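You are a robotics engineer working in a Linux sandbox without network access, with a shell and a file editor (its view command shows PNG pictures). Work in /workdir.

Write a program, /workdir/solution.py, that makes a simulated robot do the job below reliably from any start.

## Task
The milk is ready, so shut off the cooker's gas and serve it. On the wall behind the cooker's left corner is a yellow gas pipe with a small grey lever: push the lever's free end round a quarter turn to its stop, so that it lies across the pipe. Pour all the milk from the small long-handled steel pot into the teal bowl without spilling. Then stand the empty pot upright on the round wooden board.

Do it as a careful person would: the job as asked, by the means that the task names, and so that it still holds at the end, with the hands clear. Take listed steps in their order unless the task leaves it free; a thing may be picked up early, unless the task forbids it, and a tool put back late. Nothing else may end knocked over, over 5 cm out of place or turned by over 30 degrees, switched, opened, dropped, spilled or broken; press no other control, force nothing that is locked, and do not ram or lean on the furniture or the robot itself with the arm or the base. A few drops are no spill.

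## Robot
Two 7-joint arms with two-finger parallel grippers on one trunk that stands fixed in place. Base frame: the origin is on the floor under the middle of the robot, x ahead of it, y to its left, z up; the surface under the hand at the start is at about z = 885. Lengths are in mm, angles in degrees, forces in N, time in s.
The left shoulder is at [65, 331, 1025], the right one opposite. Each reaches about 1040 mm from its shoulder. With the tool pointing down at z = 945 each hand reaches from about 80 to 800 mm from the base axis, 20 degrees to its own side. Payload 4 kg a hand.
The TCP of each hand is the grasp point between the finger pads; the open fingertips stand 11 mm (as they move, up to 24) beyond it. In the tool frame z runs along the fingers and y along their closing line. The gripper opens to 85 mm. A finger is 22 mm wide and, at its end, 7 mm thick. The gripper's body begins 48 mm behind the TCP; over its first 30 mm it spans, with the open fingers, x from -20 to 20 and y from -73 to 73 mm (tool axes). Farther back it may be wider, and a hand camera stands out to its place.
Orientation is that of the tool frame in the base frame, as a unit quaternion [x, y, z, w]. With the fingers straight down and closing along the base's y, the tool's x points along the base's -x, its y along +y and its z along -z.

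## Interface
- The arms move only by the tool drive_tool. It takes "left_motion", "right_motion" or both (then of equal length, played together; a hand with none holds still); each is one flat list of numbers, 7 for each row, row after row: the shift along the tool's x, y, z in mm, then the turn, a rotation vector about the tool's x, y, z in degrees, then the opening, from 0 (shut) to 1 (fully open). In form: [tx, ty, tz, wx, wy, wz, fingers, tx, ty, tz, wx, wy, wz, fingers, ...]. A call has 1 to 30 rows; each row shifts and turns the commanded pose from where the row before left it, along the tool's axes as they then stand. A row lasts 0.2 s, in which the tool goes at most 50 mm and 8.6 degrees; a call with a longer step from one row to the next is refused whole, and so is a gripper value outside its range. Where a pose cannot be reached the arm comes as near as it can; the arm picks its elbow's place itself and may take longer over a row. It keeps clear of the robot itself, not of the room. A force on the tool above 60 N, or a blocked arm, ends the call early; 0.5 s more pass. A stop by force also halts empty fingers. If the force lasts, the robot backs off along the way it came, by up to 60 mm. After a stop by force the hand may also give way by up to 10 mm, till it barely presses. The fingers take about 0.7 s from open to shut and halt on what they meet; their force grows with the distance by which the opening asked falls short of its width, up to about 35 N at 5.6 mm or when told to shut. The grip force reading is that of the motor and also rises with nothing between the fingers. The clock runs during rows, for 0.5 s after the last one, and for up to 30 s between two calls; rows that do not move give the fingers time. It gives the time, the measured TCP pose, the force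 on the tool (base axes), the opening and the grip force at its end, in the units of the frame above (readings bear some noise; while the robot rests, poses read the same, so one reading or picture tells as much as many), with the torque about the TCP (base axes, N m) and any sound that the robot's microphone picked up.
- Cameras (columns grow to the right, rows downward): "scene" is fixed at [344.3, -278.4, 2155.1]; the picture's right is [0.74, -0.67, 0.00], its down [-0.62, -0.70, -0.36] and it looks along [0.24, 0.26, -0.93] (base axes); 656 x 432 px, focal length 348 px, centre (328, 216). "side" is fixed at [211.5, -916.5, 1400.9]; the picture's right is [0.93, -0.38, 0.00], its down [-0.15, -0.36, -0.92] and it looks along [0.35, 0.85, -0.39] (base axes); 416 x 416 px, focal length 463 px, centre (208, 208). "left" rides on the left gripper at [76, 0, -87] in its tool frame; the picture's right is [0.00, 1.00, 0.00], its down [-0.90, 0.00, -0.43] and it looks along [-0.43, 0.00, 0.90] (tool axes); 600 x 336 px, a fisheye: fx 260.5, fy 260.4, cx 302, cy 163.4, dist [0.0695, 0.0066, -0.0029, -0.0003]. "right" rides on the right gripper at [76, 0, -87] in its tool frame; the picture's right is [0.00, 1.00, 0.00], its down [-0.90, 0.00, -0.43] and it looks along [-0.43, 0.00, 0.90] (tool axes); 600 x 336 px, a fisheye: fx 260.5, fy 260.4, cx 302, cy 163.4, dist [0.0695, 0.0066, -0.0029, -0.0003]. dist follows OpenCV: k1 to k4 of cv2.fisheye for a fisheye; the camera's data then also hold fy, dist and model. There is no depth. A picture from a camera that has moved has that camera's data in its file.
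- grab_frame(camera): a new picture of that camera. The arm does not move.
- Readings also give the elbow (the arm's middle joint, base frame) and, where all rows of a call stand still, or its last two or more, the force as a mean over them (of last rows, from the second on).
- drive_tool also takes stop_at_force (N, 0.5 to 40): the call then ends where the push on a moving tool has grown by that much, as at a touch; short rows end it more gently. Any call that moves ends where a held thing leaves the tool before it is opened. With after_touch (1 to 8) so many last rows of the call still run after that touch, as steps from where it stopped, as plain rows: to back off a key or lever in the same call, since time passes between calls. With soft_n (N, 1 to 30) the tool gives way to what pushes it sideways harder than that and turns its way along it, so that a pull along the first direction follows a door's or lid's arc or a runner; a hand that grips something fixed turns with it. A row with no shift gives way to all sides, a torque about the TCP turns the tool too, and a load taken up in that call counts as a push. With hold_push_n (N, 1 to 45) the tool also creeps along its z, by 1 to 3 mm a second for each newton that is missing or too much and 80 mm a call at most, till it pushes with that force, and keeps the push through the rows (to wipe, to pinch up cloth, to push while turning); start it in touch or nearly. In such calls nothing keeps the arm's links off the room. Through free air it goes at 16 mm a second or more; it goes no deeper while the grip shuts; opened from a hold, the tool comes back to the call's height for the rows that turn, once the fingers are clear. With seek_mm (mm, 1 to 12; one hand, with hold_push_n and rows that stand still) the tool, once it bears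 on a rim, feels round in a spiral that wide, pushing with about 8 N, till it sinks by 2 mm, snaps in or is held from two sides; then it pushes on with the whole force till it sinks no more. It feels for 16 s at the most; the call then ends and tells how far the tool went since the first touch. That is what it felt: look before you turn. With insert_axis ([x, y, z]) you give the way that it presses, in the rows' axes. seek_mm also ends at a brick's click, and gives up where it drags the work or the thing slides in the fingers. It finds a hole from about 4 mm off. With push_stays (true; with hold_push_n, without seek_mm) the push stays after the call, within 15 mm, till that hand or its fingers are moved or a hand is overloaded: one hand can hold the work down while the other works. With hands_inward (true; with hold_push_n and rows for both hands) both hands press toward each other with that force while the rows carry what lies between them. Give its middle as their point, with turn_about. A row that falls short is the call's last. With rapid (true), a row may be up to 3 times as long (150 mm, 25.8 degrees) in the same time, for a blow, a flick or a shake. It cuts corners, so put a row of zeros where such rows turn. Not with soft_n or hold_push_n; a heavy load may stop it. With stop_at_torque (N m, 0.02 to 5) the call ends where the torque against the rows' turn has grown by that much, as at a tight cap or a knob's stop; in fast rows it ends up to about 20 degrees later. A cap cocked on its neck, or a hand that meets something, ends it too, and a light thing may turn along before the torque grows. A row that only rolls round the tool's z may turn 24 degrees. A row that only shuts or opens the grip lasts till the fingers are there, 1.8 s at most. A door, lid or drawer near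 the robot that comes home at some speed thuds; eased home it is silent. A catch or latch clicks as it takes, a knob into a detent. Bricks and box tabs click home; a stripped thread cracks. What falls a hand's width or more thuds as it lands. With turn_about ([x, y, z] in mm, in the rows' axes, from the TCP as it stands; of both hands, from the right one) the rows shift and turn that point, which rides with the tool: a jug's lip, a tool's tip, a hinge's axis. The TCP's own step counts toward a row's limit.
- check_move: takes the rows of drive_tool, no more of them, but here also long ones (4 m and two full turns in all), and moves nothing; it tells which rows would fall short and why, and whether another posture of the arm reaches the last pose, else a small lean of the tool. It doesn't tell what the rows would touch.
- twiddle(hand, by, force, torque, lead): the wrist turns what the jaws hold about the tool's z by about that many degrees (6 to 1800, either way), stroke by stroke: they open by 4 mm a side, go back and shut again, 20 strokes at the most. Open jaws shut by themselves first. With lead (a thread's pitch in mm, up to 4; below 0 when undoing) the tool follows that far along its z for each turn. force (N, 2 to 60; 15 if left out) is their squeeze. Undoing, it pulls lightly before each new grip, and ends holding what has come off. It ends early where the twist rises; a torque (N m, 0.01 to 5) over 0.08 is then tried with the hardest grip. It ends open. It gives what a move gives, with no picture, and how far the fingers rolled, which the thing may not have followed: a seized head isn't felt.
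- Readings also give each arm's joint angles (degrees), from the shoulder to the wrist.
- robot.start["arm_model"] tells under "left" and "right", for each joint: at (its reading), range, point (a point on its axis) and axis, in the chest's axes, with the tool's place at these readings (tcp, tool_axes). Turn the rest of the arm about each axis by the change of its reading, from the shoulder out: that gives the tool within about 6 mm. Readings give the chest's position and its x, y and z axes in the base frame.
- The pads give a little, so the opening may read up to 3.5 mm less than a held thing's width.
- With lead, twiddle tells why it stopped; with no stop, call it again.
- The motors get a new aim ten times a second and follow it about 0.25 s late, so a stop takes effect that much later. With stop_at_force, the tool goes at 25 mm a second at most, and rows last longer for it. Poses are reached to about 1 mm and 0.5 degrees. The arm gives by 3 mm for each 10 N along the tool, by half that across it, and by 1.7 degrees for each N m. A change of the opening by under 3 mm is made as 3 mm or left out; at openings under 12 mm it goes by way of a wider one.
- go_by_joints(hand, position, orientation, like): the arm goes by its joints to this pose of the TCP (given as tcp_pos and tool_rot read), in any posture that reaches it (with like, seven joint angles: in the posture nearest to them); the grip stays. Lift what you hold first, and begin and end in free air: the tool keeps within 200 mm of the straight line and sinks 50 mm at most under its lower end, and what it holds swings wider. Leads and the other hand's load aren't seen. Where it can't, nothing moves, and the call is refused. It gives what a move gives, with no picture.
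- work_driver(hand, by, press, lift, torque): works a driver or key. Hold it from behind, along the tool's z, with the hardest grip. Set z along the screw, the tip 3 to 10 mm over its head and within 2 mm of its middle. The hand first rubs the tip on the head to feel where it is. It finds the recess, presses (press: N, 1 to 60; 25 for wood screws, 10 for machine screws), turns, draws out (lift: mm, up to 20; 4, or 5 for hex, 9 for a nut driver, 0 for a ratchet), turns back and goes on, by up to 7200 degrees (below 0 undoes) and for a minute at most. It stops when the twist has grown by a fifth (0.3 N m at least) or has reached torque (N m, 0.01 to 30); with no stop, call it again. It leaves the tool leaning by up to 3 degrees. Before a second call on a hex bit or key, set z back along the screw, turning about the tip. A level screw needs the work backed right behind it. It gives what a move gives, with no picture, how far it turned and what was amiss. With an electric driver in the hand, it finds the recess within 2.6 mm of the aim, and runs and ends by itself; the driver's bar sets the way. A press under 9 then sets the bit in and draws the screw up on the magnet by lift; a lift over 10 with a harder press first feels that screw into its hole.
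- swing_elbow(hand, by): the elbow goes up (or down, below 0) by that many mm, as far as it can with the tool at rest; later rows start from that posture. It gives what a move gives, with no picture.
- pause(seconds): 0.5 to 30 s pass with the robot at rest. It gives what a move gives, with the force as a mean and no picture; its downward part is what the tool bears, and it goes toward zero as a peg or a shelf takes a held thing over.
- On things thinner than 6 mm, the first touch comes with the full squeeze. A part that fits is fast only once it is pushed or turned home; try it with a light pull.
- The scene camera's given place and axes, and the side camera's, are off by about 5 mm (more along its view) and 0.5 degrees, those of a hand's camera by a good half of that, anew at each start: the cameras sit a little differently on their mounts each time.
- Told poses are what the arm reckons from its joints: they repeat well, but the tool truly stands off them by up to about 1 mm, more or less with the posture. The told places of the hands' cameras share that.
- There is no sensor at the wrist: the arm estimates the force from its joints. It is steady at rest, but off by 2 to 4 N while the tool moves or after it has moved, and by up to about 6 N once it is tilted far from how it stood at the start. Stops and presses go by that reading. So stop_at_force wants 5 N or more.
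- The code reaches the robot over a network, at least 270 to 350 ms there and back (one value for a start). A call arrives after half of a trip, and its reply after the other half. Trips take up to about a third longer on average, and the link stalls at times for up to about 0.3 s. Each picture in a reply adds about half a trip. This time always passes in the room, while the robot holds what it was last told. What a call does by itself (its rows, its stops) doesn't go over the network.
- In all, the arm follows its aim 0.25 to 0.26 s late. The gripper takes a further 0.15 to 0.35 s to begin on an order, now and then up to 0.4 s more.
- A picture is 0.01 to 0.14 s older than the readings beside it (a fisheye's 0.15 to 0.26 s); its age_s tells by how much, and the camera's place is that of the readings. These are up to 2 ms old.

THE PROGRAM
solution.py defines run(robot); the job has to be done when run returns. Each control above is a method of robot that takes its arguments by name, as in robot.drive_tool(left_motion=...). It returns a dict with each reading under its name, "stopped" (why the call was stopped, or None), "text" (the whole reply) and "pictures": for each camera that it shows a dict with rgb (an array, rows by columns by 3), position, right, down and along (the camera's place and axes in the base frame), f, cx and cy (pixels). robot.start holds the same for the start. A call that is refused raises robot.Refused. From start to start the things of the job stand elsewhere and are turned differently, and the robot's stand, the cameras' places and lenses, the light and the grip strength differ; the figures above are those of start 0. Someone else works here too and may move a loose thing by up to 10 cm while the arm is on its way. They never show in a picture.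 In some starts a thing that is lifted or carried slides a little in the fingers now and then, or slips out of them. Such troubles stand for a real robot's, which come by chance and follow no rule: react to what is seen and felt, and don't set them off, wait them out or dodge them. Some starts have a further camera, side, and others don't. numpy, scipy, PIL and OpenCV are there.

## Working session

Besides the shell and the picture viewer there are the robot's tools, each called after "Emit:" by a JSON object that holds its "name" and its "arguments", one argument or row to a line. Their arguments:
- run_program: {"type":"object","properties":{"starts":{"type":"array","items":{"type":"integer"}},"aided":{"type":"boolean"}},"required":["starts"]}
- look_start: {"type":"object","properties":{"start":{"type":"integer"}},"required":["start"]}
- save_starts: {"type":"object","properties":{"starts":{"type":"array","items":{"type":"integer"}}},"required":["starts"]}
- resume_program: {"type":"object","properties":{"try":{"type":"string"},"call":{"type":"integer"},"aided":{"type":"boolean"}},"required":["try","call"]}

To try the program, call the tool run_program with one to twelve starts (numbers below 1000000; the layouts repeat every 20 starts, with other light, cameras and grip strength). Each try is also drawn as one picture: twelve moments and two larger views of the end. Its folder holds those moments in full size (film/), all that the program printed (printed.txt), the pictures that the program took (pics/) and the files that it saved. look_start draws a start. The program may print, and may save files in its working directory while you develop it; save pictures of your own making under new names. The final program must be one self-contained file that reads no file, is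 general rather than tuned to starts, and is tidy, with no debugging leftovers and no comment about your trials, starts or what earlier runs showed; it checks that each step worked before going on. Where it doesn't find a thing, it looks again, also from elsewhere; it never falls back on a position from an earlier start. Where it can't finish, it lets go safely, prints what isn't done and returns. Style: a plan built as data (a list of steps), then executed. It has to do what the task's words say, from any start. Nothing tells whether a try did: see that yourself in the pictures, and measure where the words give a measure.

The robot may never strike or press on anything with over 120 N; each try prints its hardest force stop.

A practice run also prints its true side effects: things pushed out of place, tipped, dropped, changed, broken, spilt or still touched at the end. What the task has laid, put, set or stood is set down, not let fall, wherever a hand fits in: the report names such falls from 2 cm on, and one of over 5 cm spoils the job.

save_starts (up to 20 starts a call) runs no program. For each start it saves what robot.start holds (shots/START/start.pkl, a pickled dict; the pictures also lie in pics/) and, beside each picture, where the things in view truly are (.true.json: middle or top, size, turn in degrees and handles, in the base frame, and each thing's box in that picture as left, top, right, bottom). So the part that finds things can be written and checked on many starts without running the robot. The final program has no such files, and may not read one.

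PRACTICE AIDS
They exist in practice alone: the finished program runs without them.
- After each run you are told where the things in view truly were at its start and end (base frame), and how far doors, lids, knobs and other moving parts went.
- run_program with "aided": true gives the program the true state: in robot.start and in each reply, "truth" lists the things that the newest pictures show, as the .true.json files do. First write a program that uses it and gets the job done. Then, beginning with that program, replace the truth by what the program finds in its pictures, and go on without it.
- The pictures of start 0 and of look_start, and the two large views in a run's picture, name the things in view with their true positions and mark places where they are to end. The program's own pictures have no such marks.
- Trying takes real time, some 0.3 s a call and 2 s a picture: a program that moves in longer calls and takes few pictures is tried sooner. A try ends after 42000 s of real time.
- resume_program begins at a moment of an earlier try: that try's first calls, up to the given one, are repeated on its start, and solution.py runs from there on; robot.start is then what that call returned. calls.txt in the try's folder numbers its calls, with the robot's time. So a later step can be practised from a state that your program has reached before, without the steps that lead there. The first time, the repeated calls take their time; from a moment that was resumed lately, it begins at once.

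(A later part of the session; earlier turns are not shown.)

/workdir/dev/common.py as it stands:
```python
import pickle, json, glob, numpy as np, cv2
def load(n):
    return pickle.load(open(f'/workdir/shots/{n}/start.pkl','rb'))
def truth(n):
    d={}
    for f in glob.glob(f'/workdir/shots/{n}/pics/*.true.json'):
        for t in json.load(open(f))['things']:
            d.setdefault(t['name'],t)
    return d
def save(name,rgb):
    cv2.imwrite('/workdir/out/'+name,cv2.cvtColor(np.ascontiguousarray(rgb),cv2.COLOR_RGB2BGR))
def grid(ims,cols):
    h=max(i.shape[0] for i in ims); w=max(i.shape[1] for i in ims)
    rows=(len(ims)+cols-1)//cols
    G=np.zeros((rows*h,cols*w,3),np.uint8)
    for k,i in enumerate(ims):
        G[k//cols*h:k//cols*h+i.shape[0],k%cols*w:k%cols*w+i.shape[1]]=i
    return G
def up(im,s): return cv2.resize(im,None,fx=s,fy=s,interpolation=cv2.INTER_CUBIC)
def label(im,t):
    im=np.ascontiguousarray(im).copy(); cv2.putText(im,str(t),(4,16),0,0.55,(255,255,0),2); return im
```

View /workdir/out/a.png

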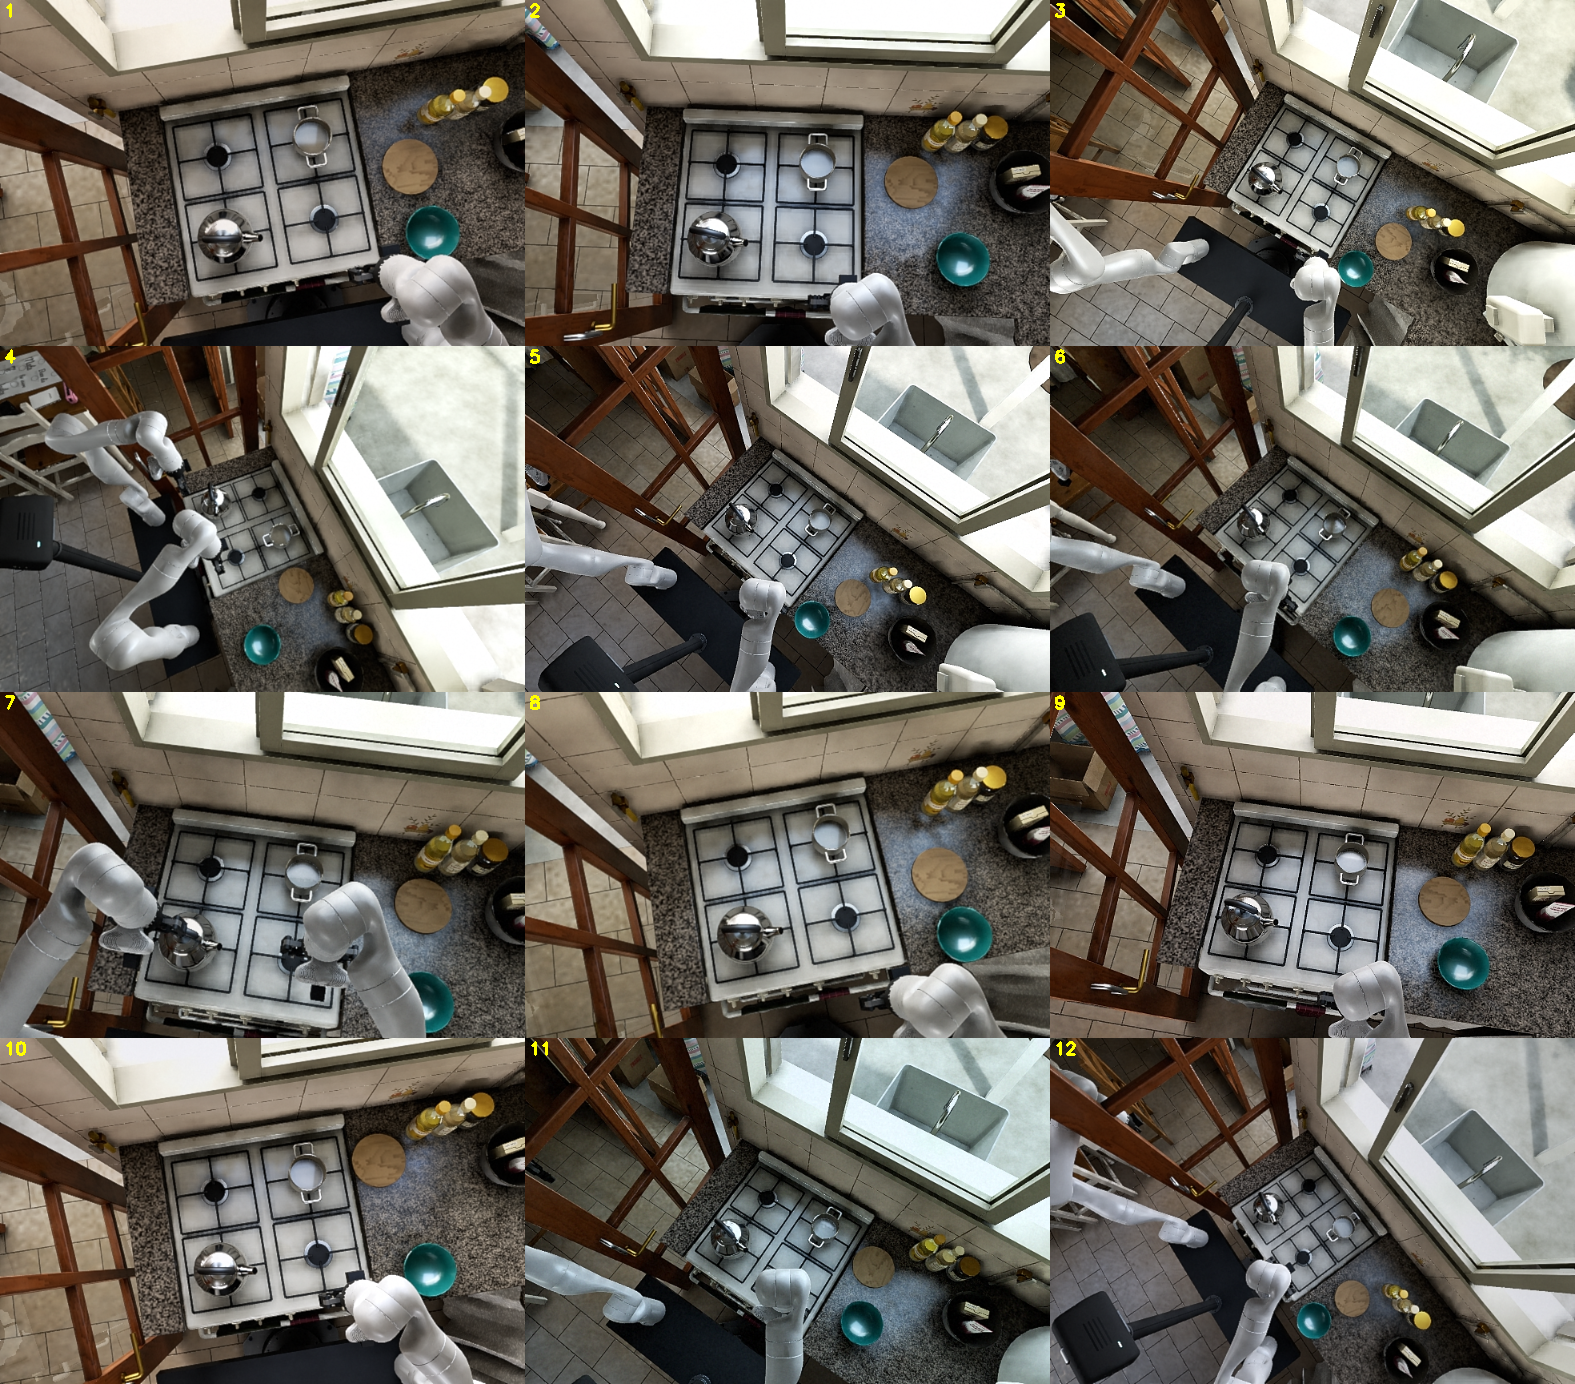

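View /workdir/out/b.png

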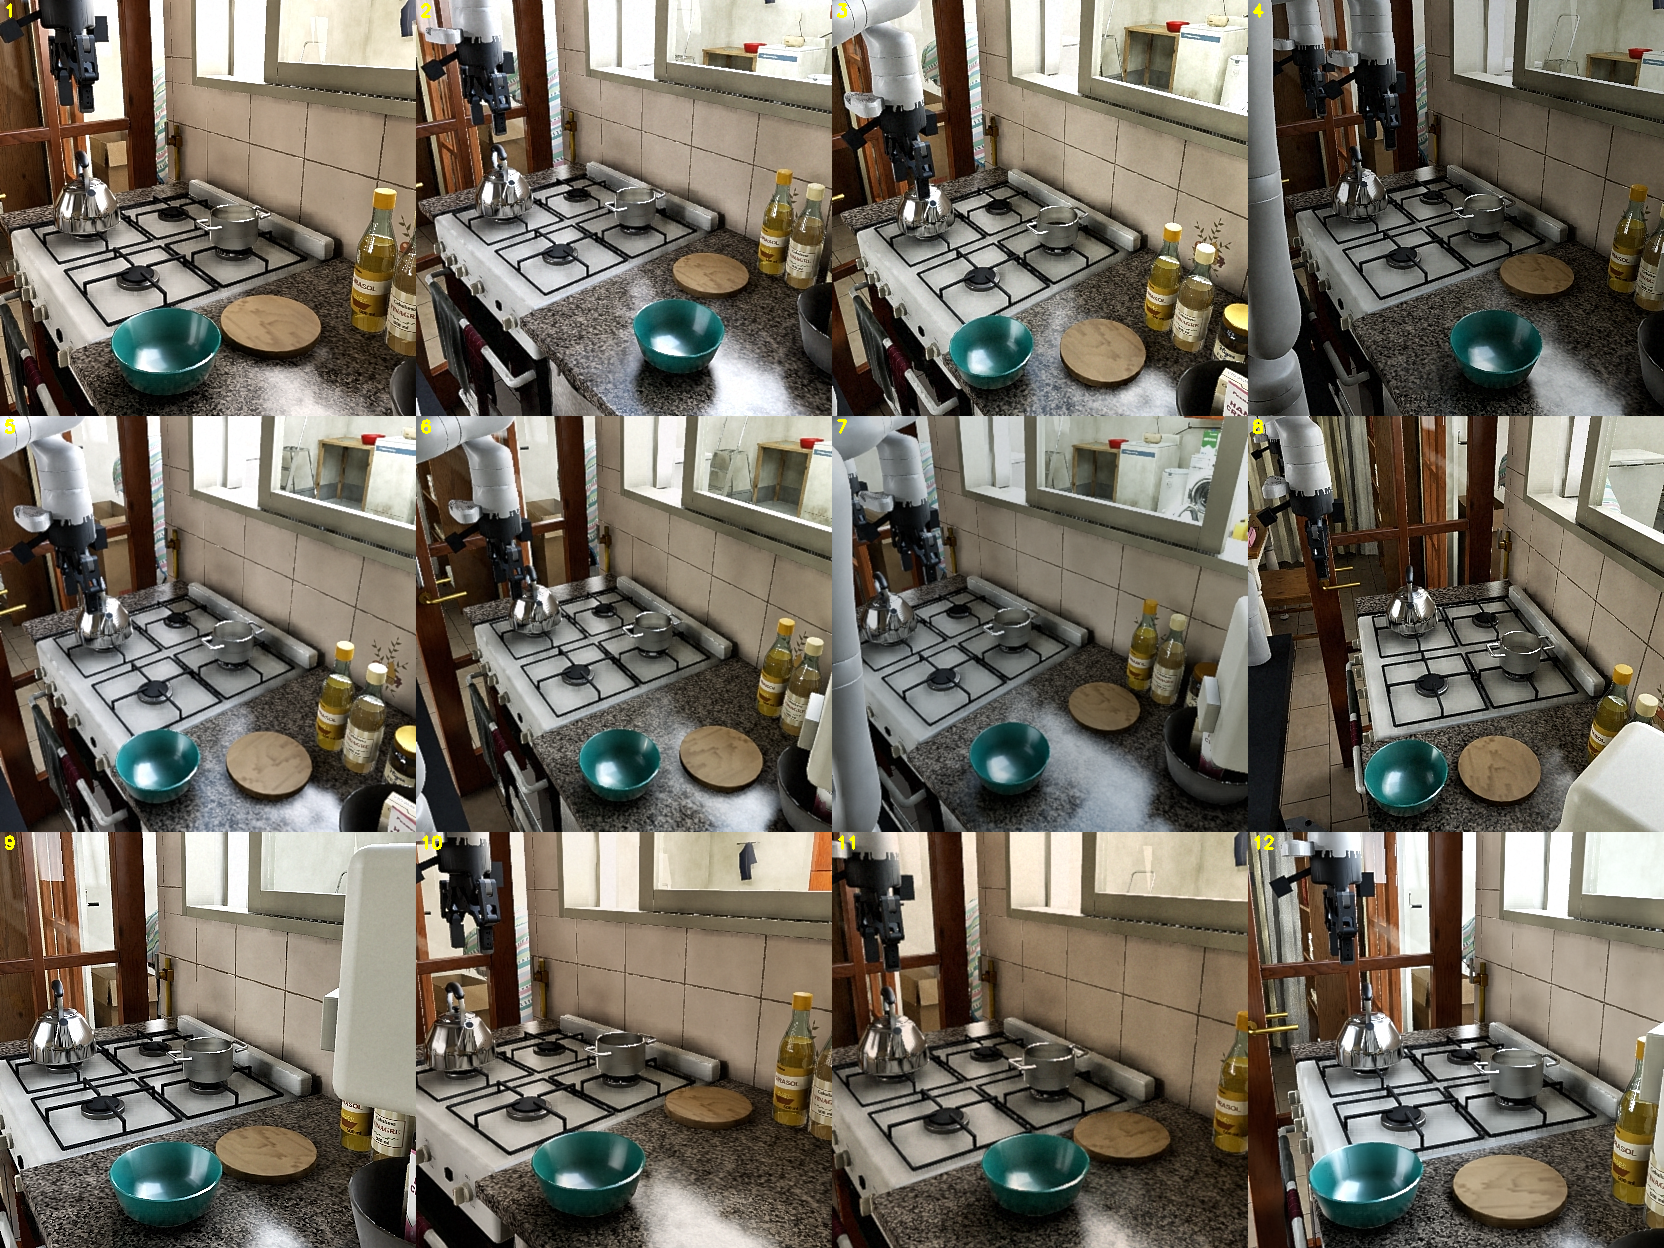

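```bash
cd /workdir/dev; cat >> common.py <<'E'
def cam_axes(p): return np.array([p['right'],p['down'],p['along']],float)
def project(p,P):
    P=np.atleast_2d(np.asarray(P,float)); c=(P-np.asarray(p['position']))@cam_axes(p).T
    if p.get('model')=='fisheye':
        r=np.hypot(c[:,0],c[:,1]); th=np.arctan2(r,c[:,2]); k=p['dist']; t2=th*th
        d=th*(1+t2*(k[0]+t2*(k[1]+t2*(k[2]+t2*k[3])))); s=d/np.maximum(r,1e-9)
        uv=np.c_[p['cx']+p['f']*c[:,0]*s,p['cy']+p['fy']*c[:,1]*s]; uv[th>1.45]=np.nan; return uv
    z=np.where(c[:,2]>1,c[:,2],np.nan)
    return np.c_[p['cx']+p['f']*c[:,0]/z,p['cy']+p['f']*c[:,1]/z]
def rays(p,uv):
    uv=np.atleast_2d(np.asarray(uv,float)); x=(uv[:,0]-p['cx'])/p['f']; y=(uv[:,1]-p['cy'])/p.get('fy',p['f'])
    if p.get('model')=='fisheye':
        d=np.hypot(x,y); th=d.copy(); k=p['dist']
        for _ in range(12):
            t2=th*th; th=d/(1+t2*(k[0]+t2*(k[1]+t2*(k[2]+t2*k[3]))))
        s=np.sin(th)/np.maximum(d,1e-9); c=np.c_[x*s,y*s,np.cos(th)]
    else: c=np.c_[x,y,np.ones(len(x))]
    r=c@cam_axes(p); return r/np.linalg.norm(r,axis=1,keepdims=True)
def hit(p,uv,val,ax=2):
    r=rays(p,uv); o=np.asarray(p['position']); return o+r*((val-o[ax])/r[:,ax])[:,None]
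def tri(obs):
    A=np.zeros((3,3));b=np.zeros(3)
    for o,r in obs:
        M=np.eye(3)-np.outer(r,r);A+=M;b+=M@o
    X=np.linalg.solve(A,b)
    return X,[round(float(np.linalg.norm(np.cross(X-o,r))),1) for o,r in obs]
def offset(n): 
    return np.array(truth(n)['cooker gas valve']['pivot'])-np.array([846,510,1020.])
def ortho(p,x0,x1,y0,y1,z,res=1.0):
    xs=np.arange(x1,x0,-res); ys=np.arange(y1,y0,-res)
    X,Y=np.meshgrid(xs,ys,indexing='ij')
    uv=np.nan_to_num(project(p,np.c_[X.ravel(),Y.ravel(),np.full(X.size,z)]),nan=-9).reshape(*X.shape,2).astype(np.float32)
    return cv2.remap(p['rgb'],uv[...,0],uv[...,1],cv2.INTER_CUBIC)
def loadpic(path):
    p=json.load(open(path.replace('.png','.json'))); p={k:(np.array(v) if isinstance(v,list) else v) for k,v in p.items()}
    p['rgb']=cv2.cvtColor(cv2.imread(path),cv2.COLOR_BGR2RGB); return p
E
python3 -c "
from common import *
S=[load(n) for n in range(20)]
save('a.png',grid([label(S[n]['pictures']['left']['rgb'],n) for n in (1,3,4,8,16,17)]+[label(S[n]['pictures']['scene']['rgb'],n) for n in (13,16,17)],3))
# mean ortho at z=910 in room frame
acc=[]
for n in range(20):
    o=offset(n); acc.append(ortho(S[n]['pictures']['scene'],100+o[0],1000+o[0],-800+o[1],700+o[1],900,1.0))
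m=np.median(acc,0).astype(np.uint8)
for x in range(100,1000,100): cv2.line(m,(0,1000-x),(30,1000-x),(255,255,0),1); cv2.putText(m,str(x),(32,1000-x+4),0,0.45,(255,255,0),1)
for y in range(-800,700,100): cv2.line(m,(700-y,0),(700-y,20),(255,0,0),1); cv2.putText(m,str(y),(700-y-12,34),0,0.45,(255,0,0),1)
save('b.png',m)
"
```

```text
(no output)
```

View /workdir/out/a.png

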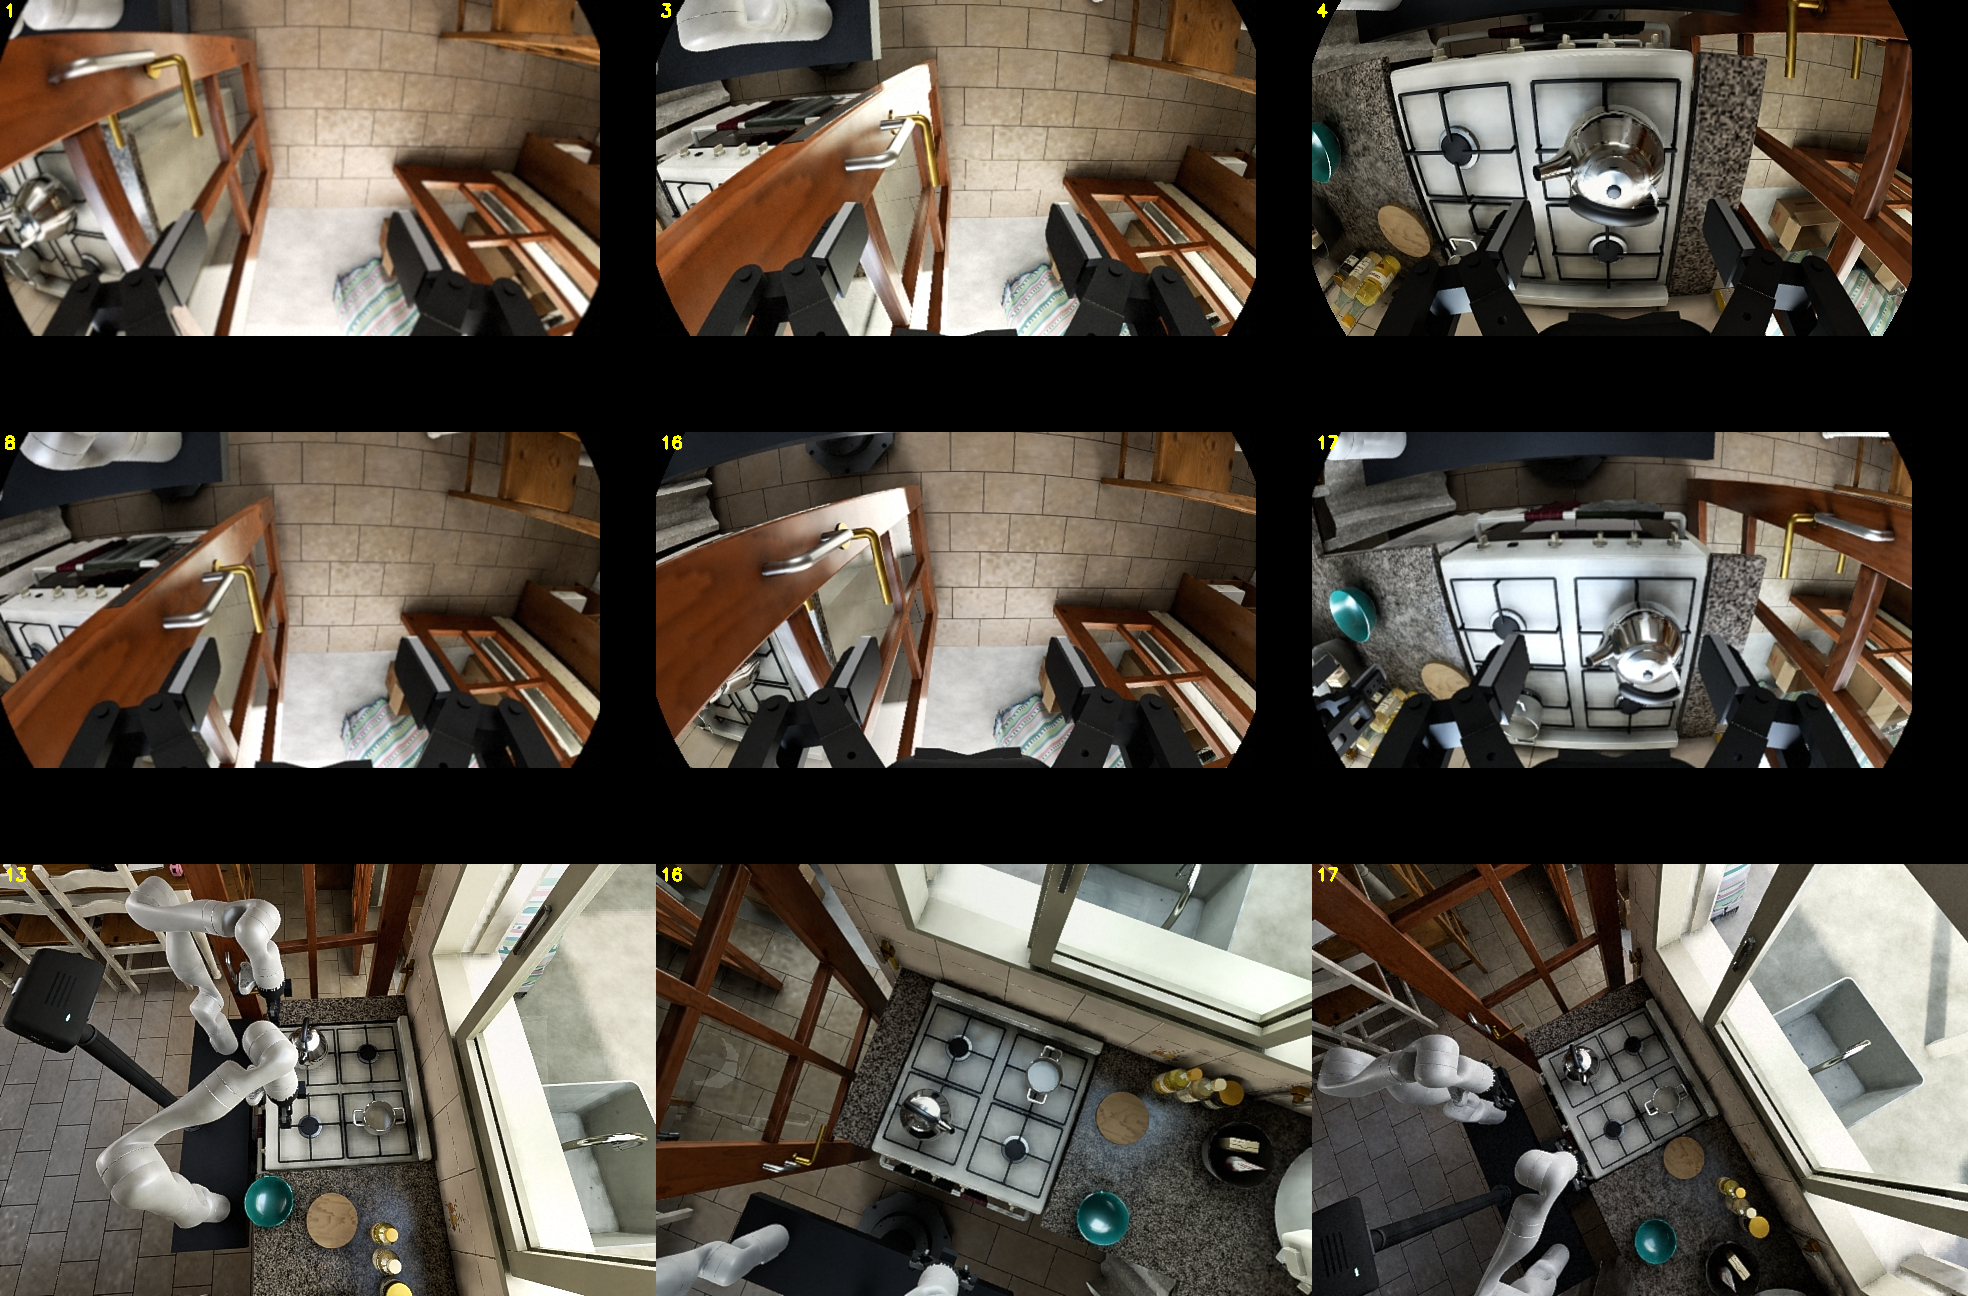

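View /workdir/out/b.png

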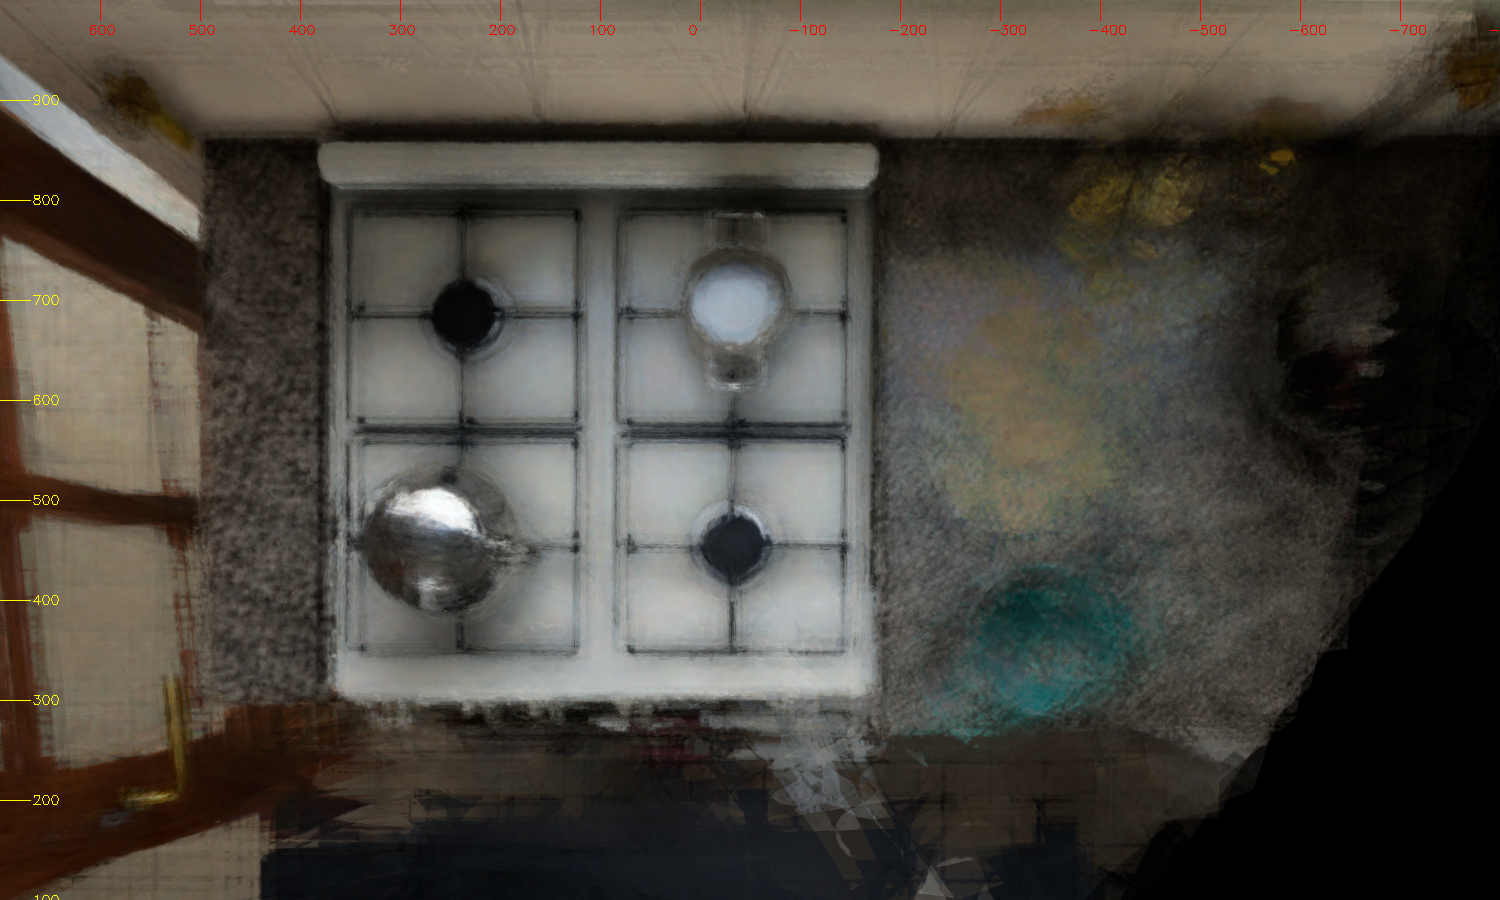

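```bash
cd /workdir/dev; cat > room_probe.py <<'E'
from common import *
S=[load(n) for n in range(20)]
def T(obs,room=True):
    o=[]
    for n,c,u,v in obs:
        p=S[n]['pictures'][c]; o.append((p['position']-(offset(n) if room else 0),rays(p,[u,v])[0]))
    X,e=tri(o); return X.round(0),e
def box_edges(lo,hi,R=np.eye(3),o=np.zeros(3)):
    c=np.array([[x,y,z] for x in (lo[0],hi[0]) for y in (lo[1],hi[1]) for z in (lo[2],hi[2])],float)@R.T+o
    return [(c[i],c[j]) for i in range(8) for j in range(i) if bin(i^j).count('1')==1]
def draw(p,edges,im,s,col):
    for a,b in edges:
        uv=project(p,np.linspace(a,b,60))*s+(s-1)/2
        for u,v in zip(uv[:-1],uv[1:]):
            if np.isfinite(u).all() and np.isfinite(v).all() and np.abs(u).max()<5000 and np.abs(v).max()<5000: cv2.line(im,tuple(u.round().astype(int)),tuple(v.round().astype(int)),col,1)
if __name__=='__main__':
    print('led',T([(0,'scene',79.2,380.4),(13,'scene',68,153),(4,'scene',41,244)],False))
    print('pole base',hit(S[0]['pictures']['scene'],[199,367],740))
    print('table',hit(S[0]['pictures']['scene'],[[177,241],[127,279]],740))
    print('head top',hit(S[13]['pictures']['scene'],[[37,86],[100,94],[3,165],[60,185]],1500))
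    print('door bottom edge', hit(S[3]['pictures']['left'],[[274,62]],0)-offset(3), hit(S[16]['pictures']['left'],[[263,57]],0)-offset(16))
    print('other door', hit(S[3]['pictures']['left'],[[408,181]],0)-offset(3))
    print('wood chair', T([(1,'left',442,35),(8,'left',448,61),(16,'left',445,50)]))
    ims=[]
    for n,c,box in [(13,'scene',(0,0,300,216)),(4,'scene',(0,0,300,216)),(3,'scene',(356,216,656,432)),(6,'scene',(356,216,656,432))]:
        x0,y0,x1,y1=box; im=up(S[n]['pictures'][c]['rgb'][y0:y1,x0:x1],2.5)
        for u in range((x0//50+1)*50,x1,50): cv2.putText(im,'|'+str(u),(int((u-x0)*2.5)-2,14),0,0.45,(255,255,0),1)
        for v in range((y0//50+1)*50,y1,50): cv2.putText(im,'_'+str(v),(0,int((v-y0)*2.5)),0,0.45,(255,255,0),1)
        ims.append(im)
    save('a.png',grid(ims,2))
E
python3 room_probe.py
```

```text
led (array([  39.,  -67., 1584.]), [2.9, 5.3, 6.7])
pole base [[-56.50840301  -4.21006217 740.        ]]
table [[153.5691562  465.58227833 740.        ]
 [-86.87711381 465.14256063 740.        ]]
head top [[-142.02646808  174.71847223 1500.        ]
 [  -4.48300624  143.12160732 1500.        ]
 [-155.0882671   -19.87861137 1500.        ]
 [ -36.97368629  -71.34528668 1500.        ]]
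door bottom edge [[162.24324108 557.93476873   0.        ]] [[173.95604763 586.85102637   0.        ]]
other door [[ 830.19853705 1334.23112365    0.        ]]
wood chair (array([  90., 1509.,   -8.]), [8.8, 5.4, 8.5])
```

View /workdir/out/a.png

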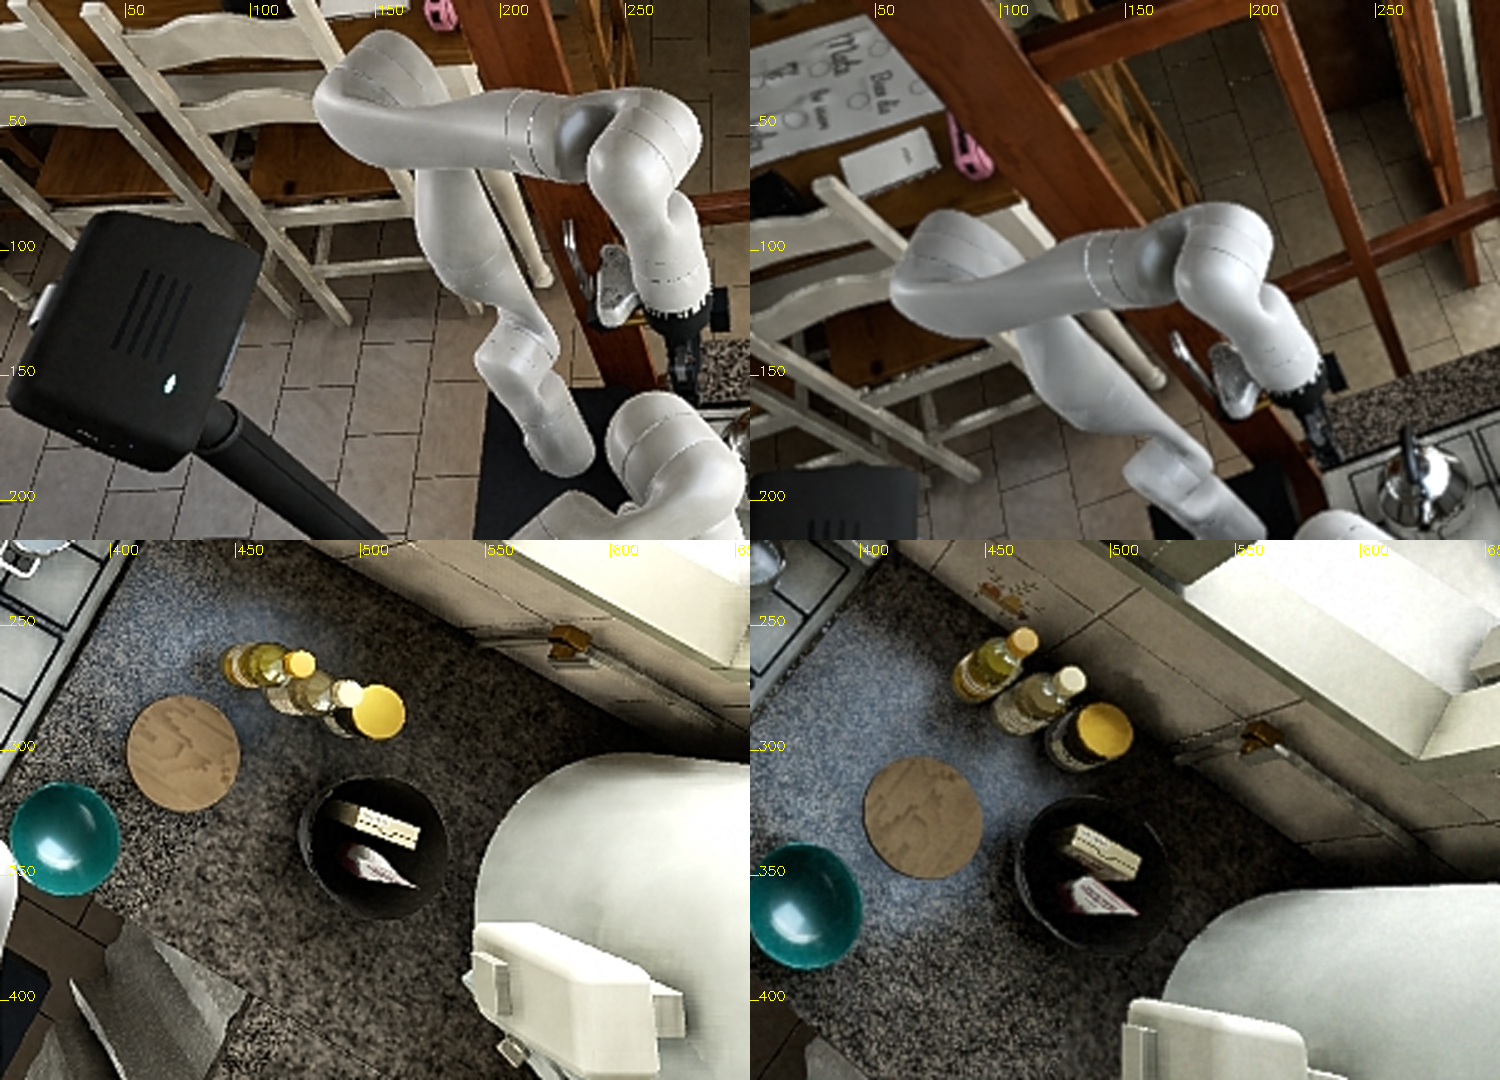

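```bash
cd /workdir/dev; python3 -c "
from room_probe import *
print('chair top',T([(13,'scene',36.4,4.8),(4,'scene',29.6,73.6)]))
print('chair foot',hit(S[13]['pictures']['scene'],[[138,128.8],[217,113]],0)-offset(13))
print('boiler box corner',T([(3,'scene',548.8,370),(6,'scene',508,400)]))
print('boiler box corner2',T([(3,'scene',614,392),(6,'scene',576,412)]))
print('boiler rim',hit(S[3]['pictures']['scene'],[[548,350],[565,318],[600,302],[650,306]],1400)-offset(3))
print('boiler rim6',hit(S[6]['pictures']['scene'],[[522,398],[540,370],[575,356],[650,354]],1400)-offset(6))
print('oil cap',T([(3,'scene',476,265.6),(3,'side',339,226)]), T([(6,'scene',465,256),(6,'side',370,205)]))
print('vin cap',T([(3,'scene',496,277.5),(3,'side',373,247)]), T([(6,'scene',484,272),(6,'side',399,224)]))
print('jar',T([(3,'scene',507,285),(3,'side',407,308)]))
print('black pan',hit(S[3]['pictures']['scene'],[[508,339],[480,339]],1010)-offset(3))
print('head top',hit(S[13]['pictures']['scene'],[[37,86],[104,98],[3,160],[65,187]],1590))
print('window sill front',hit(S[0]['pictures']['side'],[[245,80],[300,94]],860,0))
print('window sash',T([(0,'scene',372,130),(0,'side',299,88)]))
"

```

```text
chair top (array([ 442., -287., 2035.]), [18.2, 18.2])
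chair foot [[-789.36775921 1317.61451034    0.        ]
 [-220.96631736 1422.32624722    0.        ]]
boiler box corner (array([ 487., -669., 1157.]), [1.0, 1.0])
boiler box corner2 (array([ 510., -707., 1342.]), [5.0, 5.0])
boiler rim [[ 508.80701711 -499.03291248 1400.        ]
 [ 587.92792074 -503.02208238 1400.        ]
 [ 656.99550419 -555.34368361 1400.        ]
 [ 703.33656552 -653.52204871 1400.        ]]
boiler rim6 [[ 452.09009187 -590.96193795 1400.        ]
 [ 518.29219539 -593.72923732 1400.        ]
 [ 585.75254635 -634.35425904 1400.        ]
 [ 684.61241874 -745.95014484 1400.        ]]
oil cap (array([ 654., -383., 1115.]), [1.4, 1.4]) (array([ 750., -393., 1127.]), [2.5, 2.5])
vin cap (array([ 654., -455., 1105.]), [2.2, 2.2]) (array([ 748., -463., 1119.]), [3.3, 3.3])
jar (array([ 668., -532., 1014.]), [1.1, 1.1])
black pan [[ 517.50531838 -609.34853737 1010.        ]
 [ 473.29704537 -532.07753259 1010.        ]]
head top [[ -49.52489902   81.06556846 1590.        ]
 [  74.70593386   44.88656841 1590.        ]
 [ -63.31590537  -72.8214193  1590.        ]
 [  47.26618888 -129.72981121 1590.        ]]
window sill front [[ 860.          372.26735701 1210.63914417]
 [ 860.           69.59255421 1214.17852109]]
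window sash (array([ 881.,  109., 1222.]), [0.7, 0.7])
```

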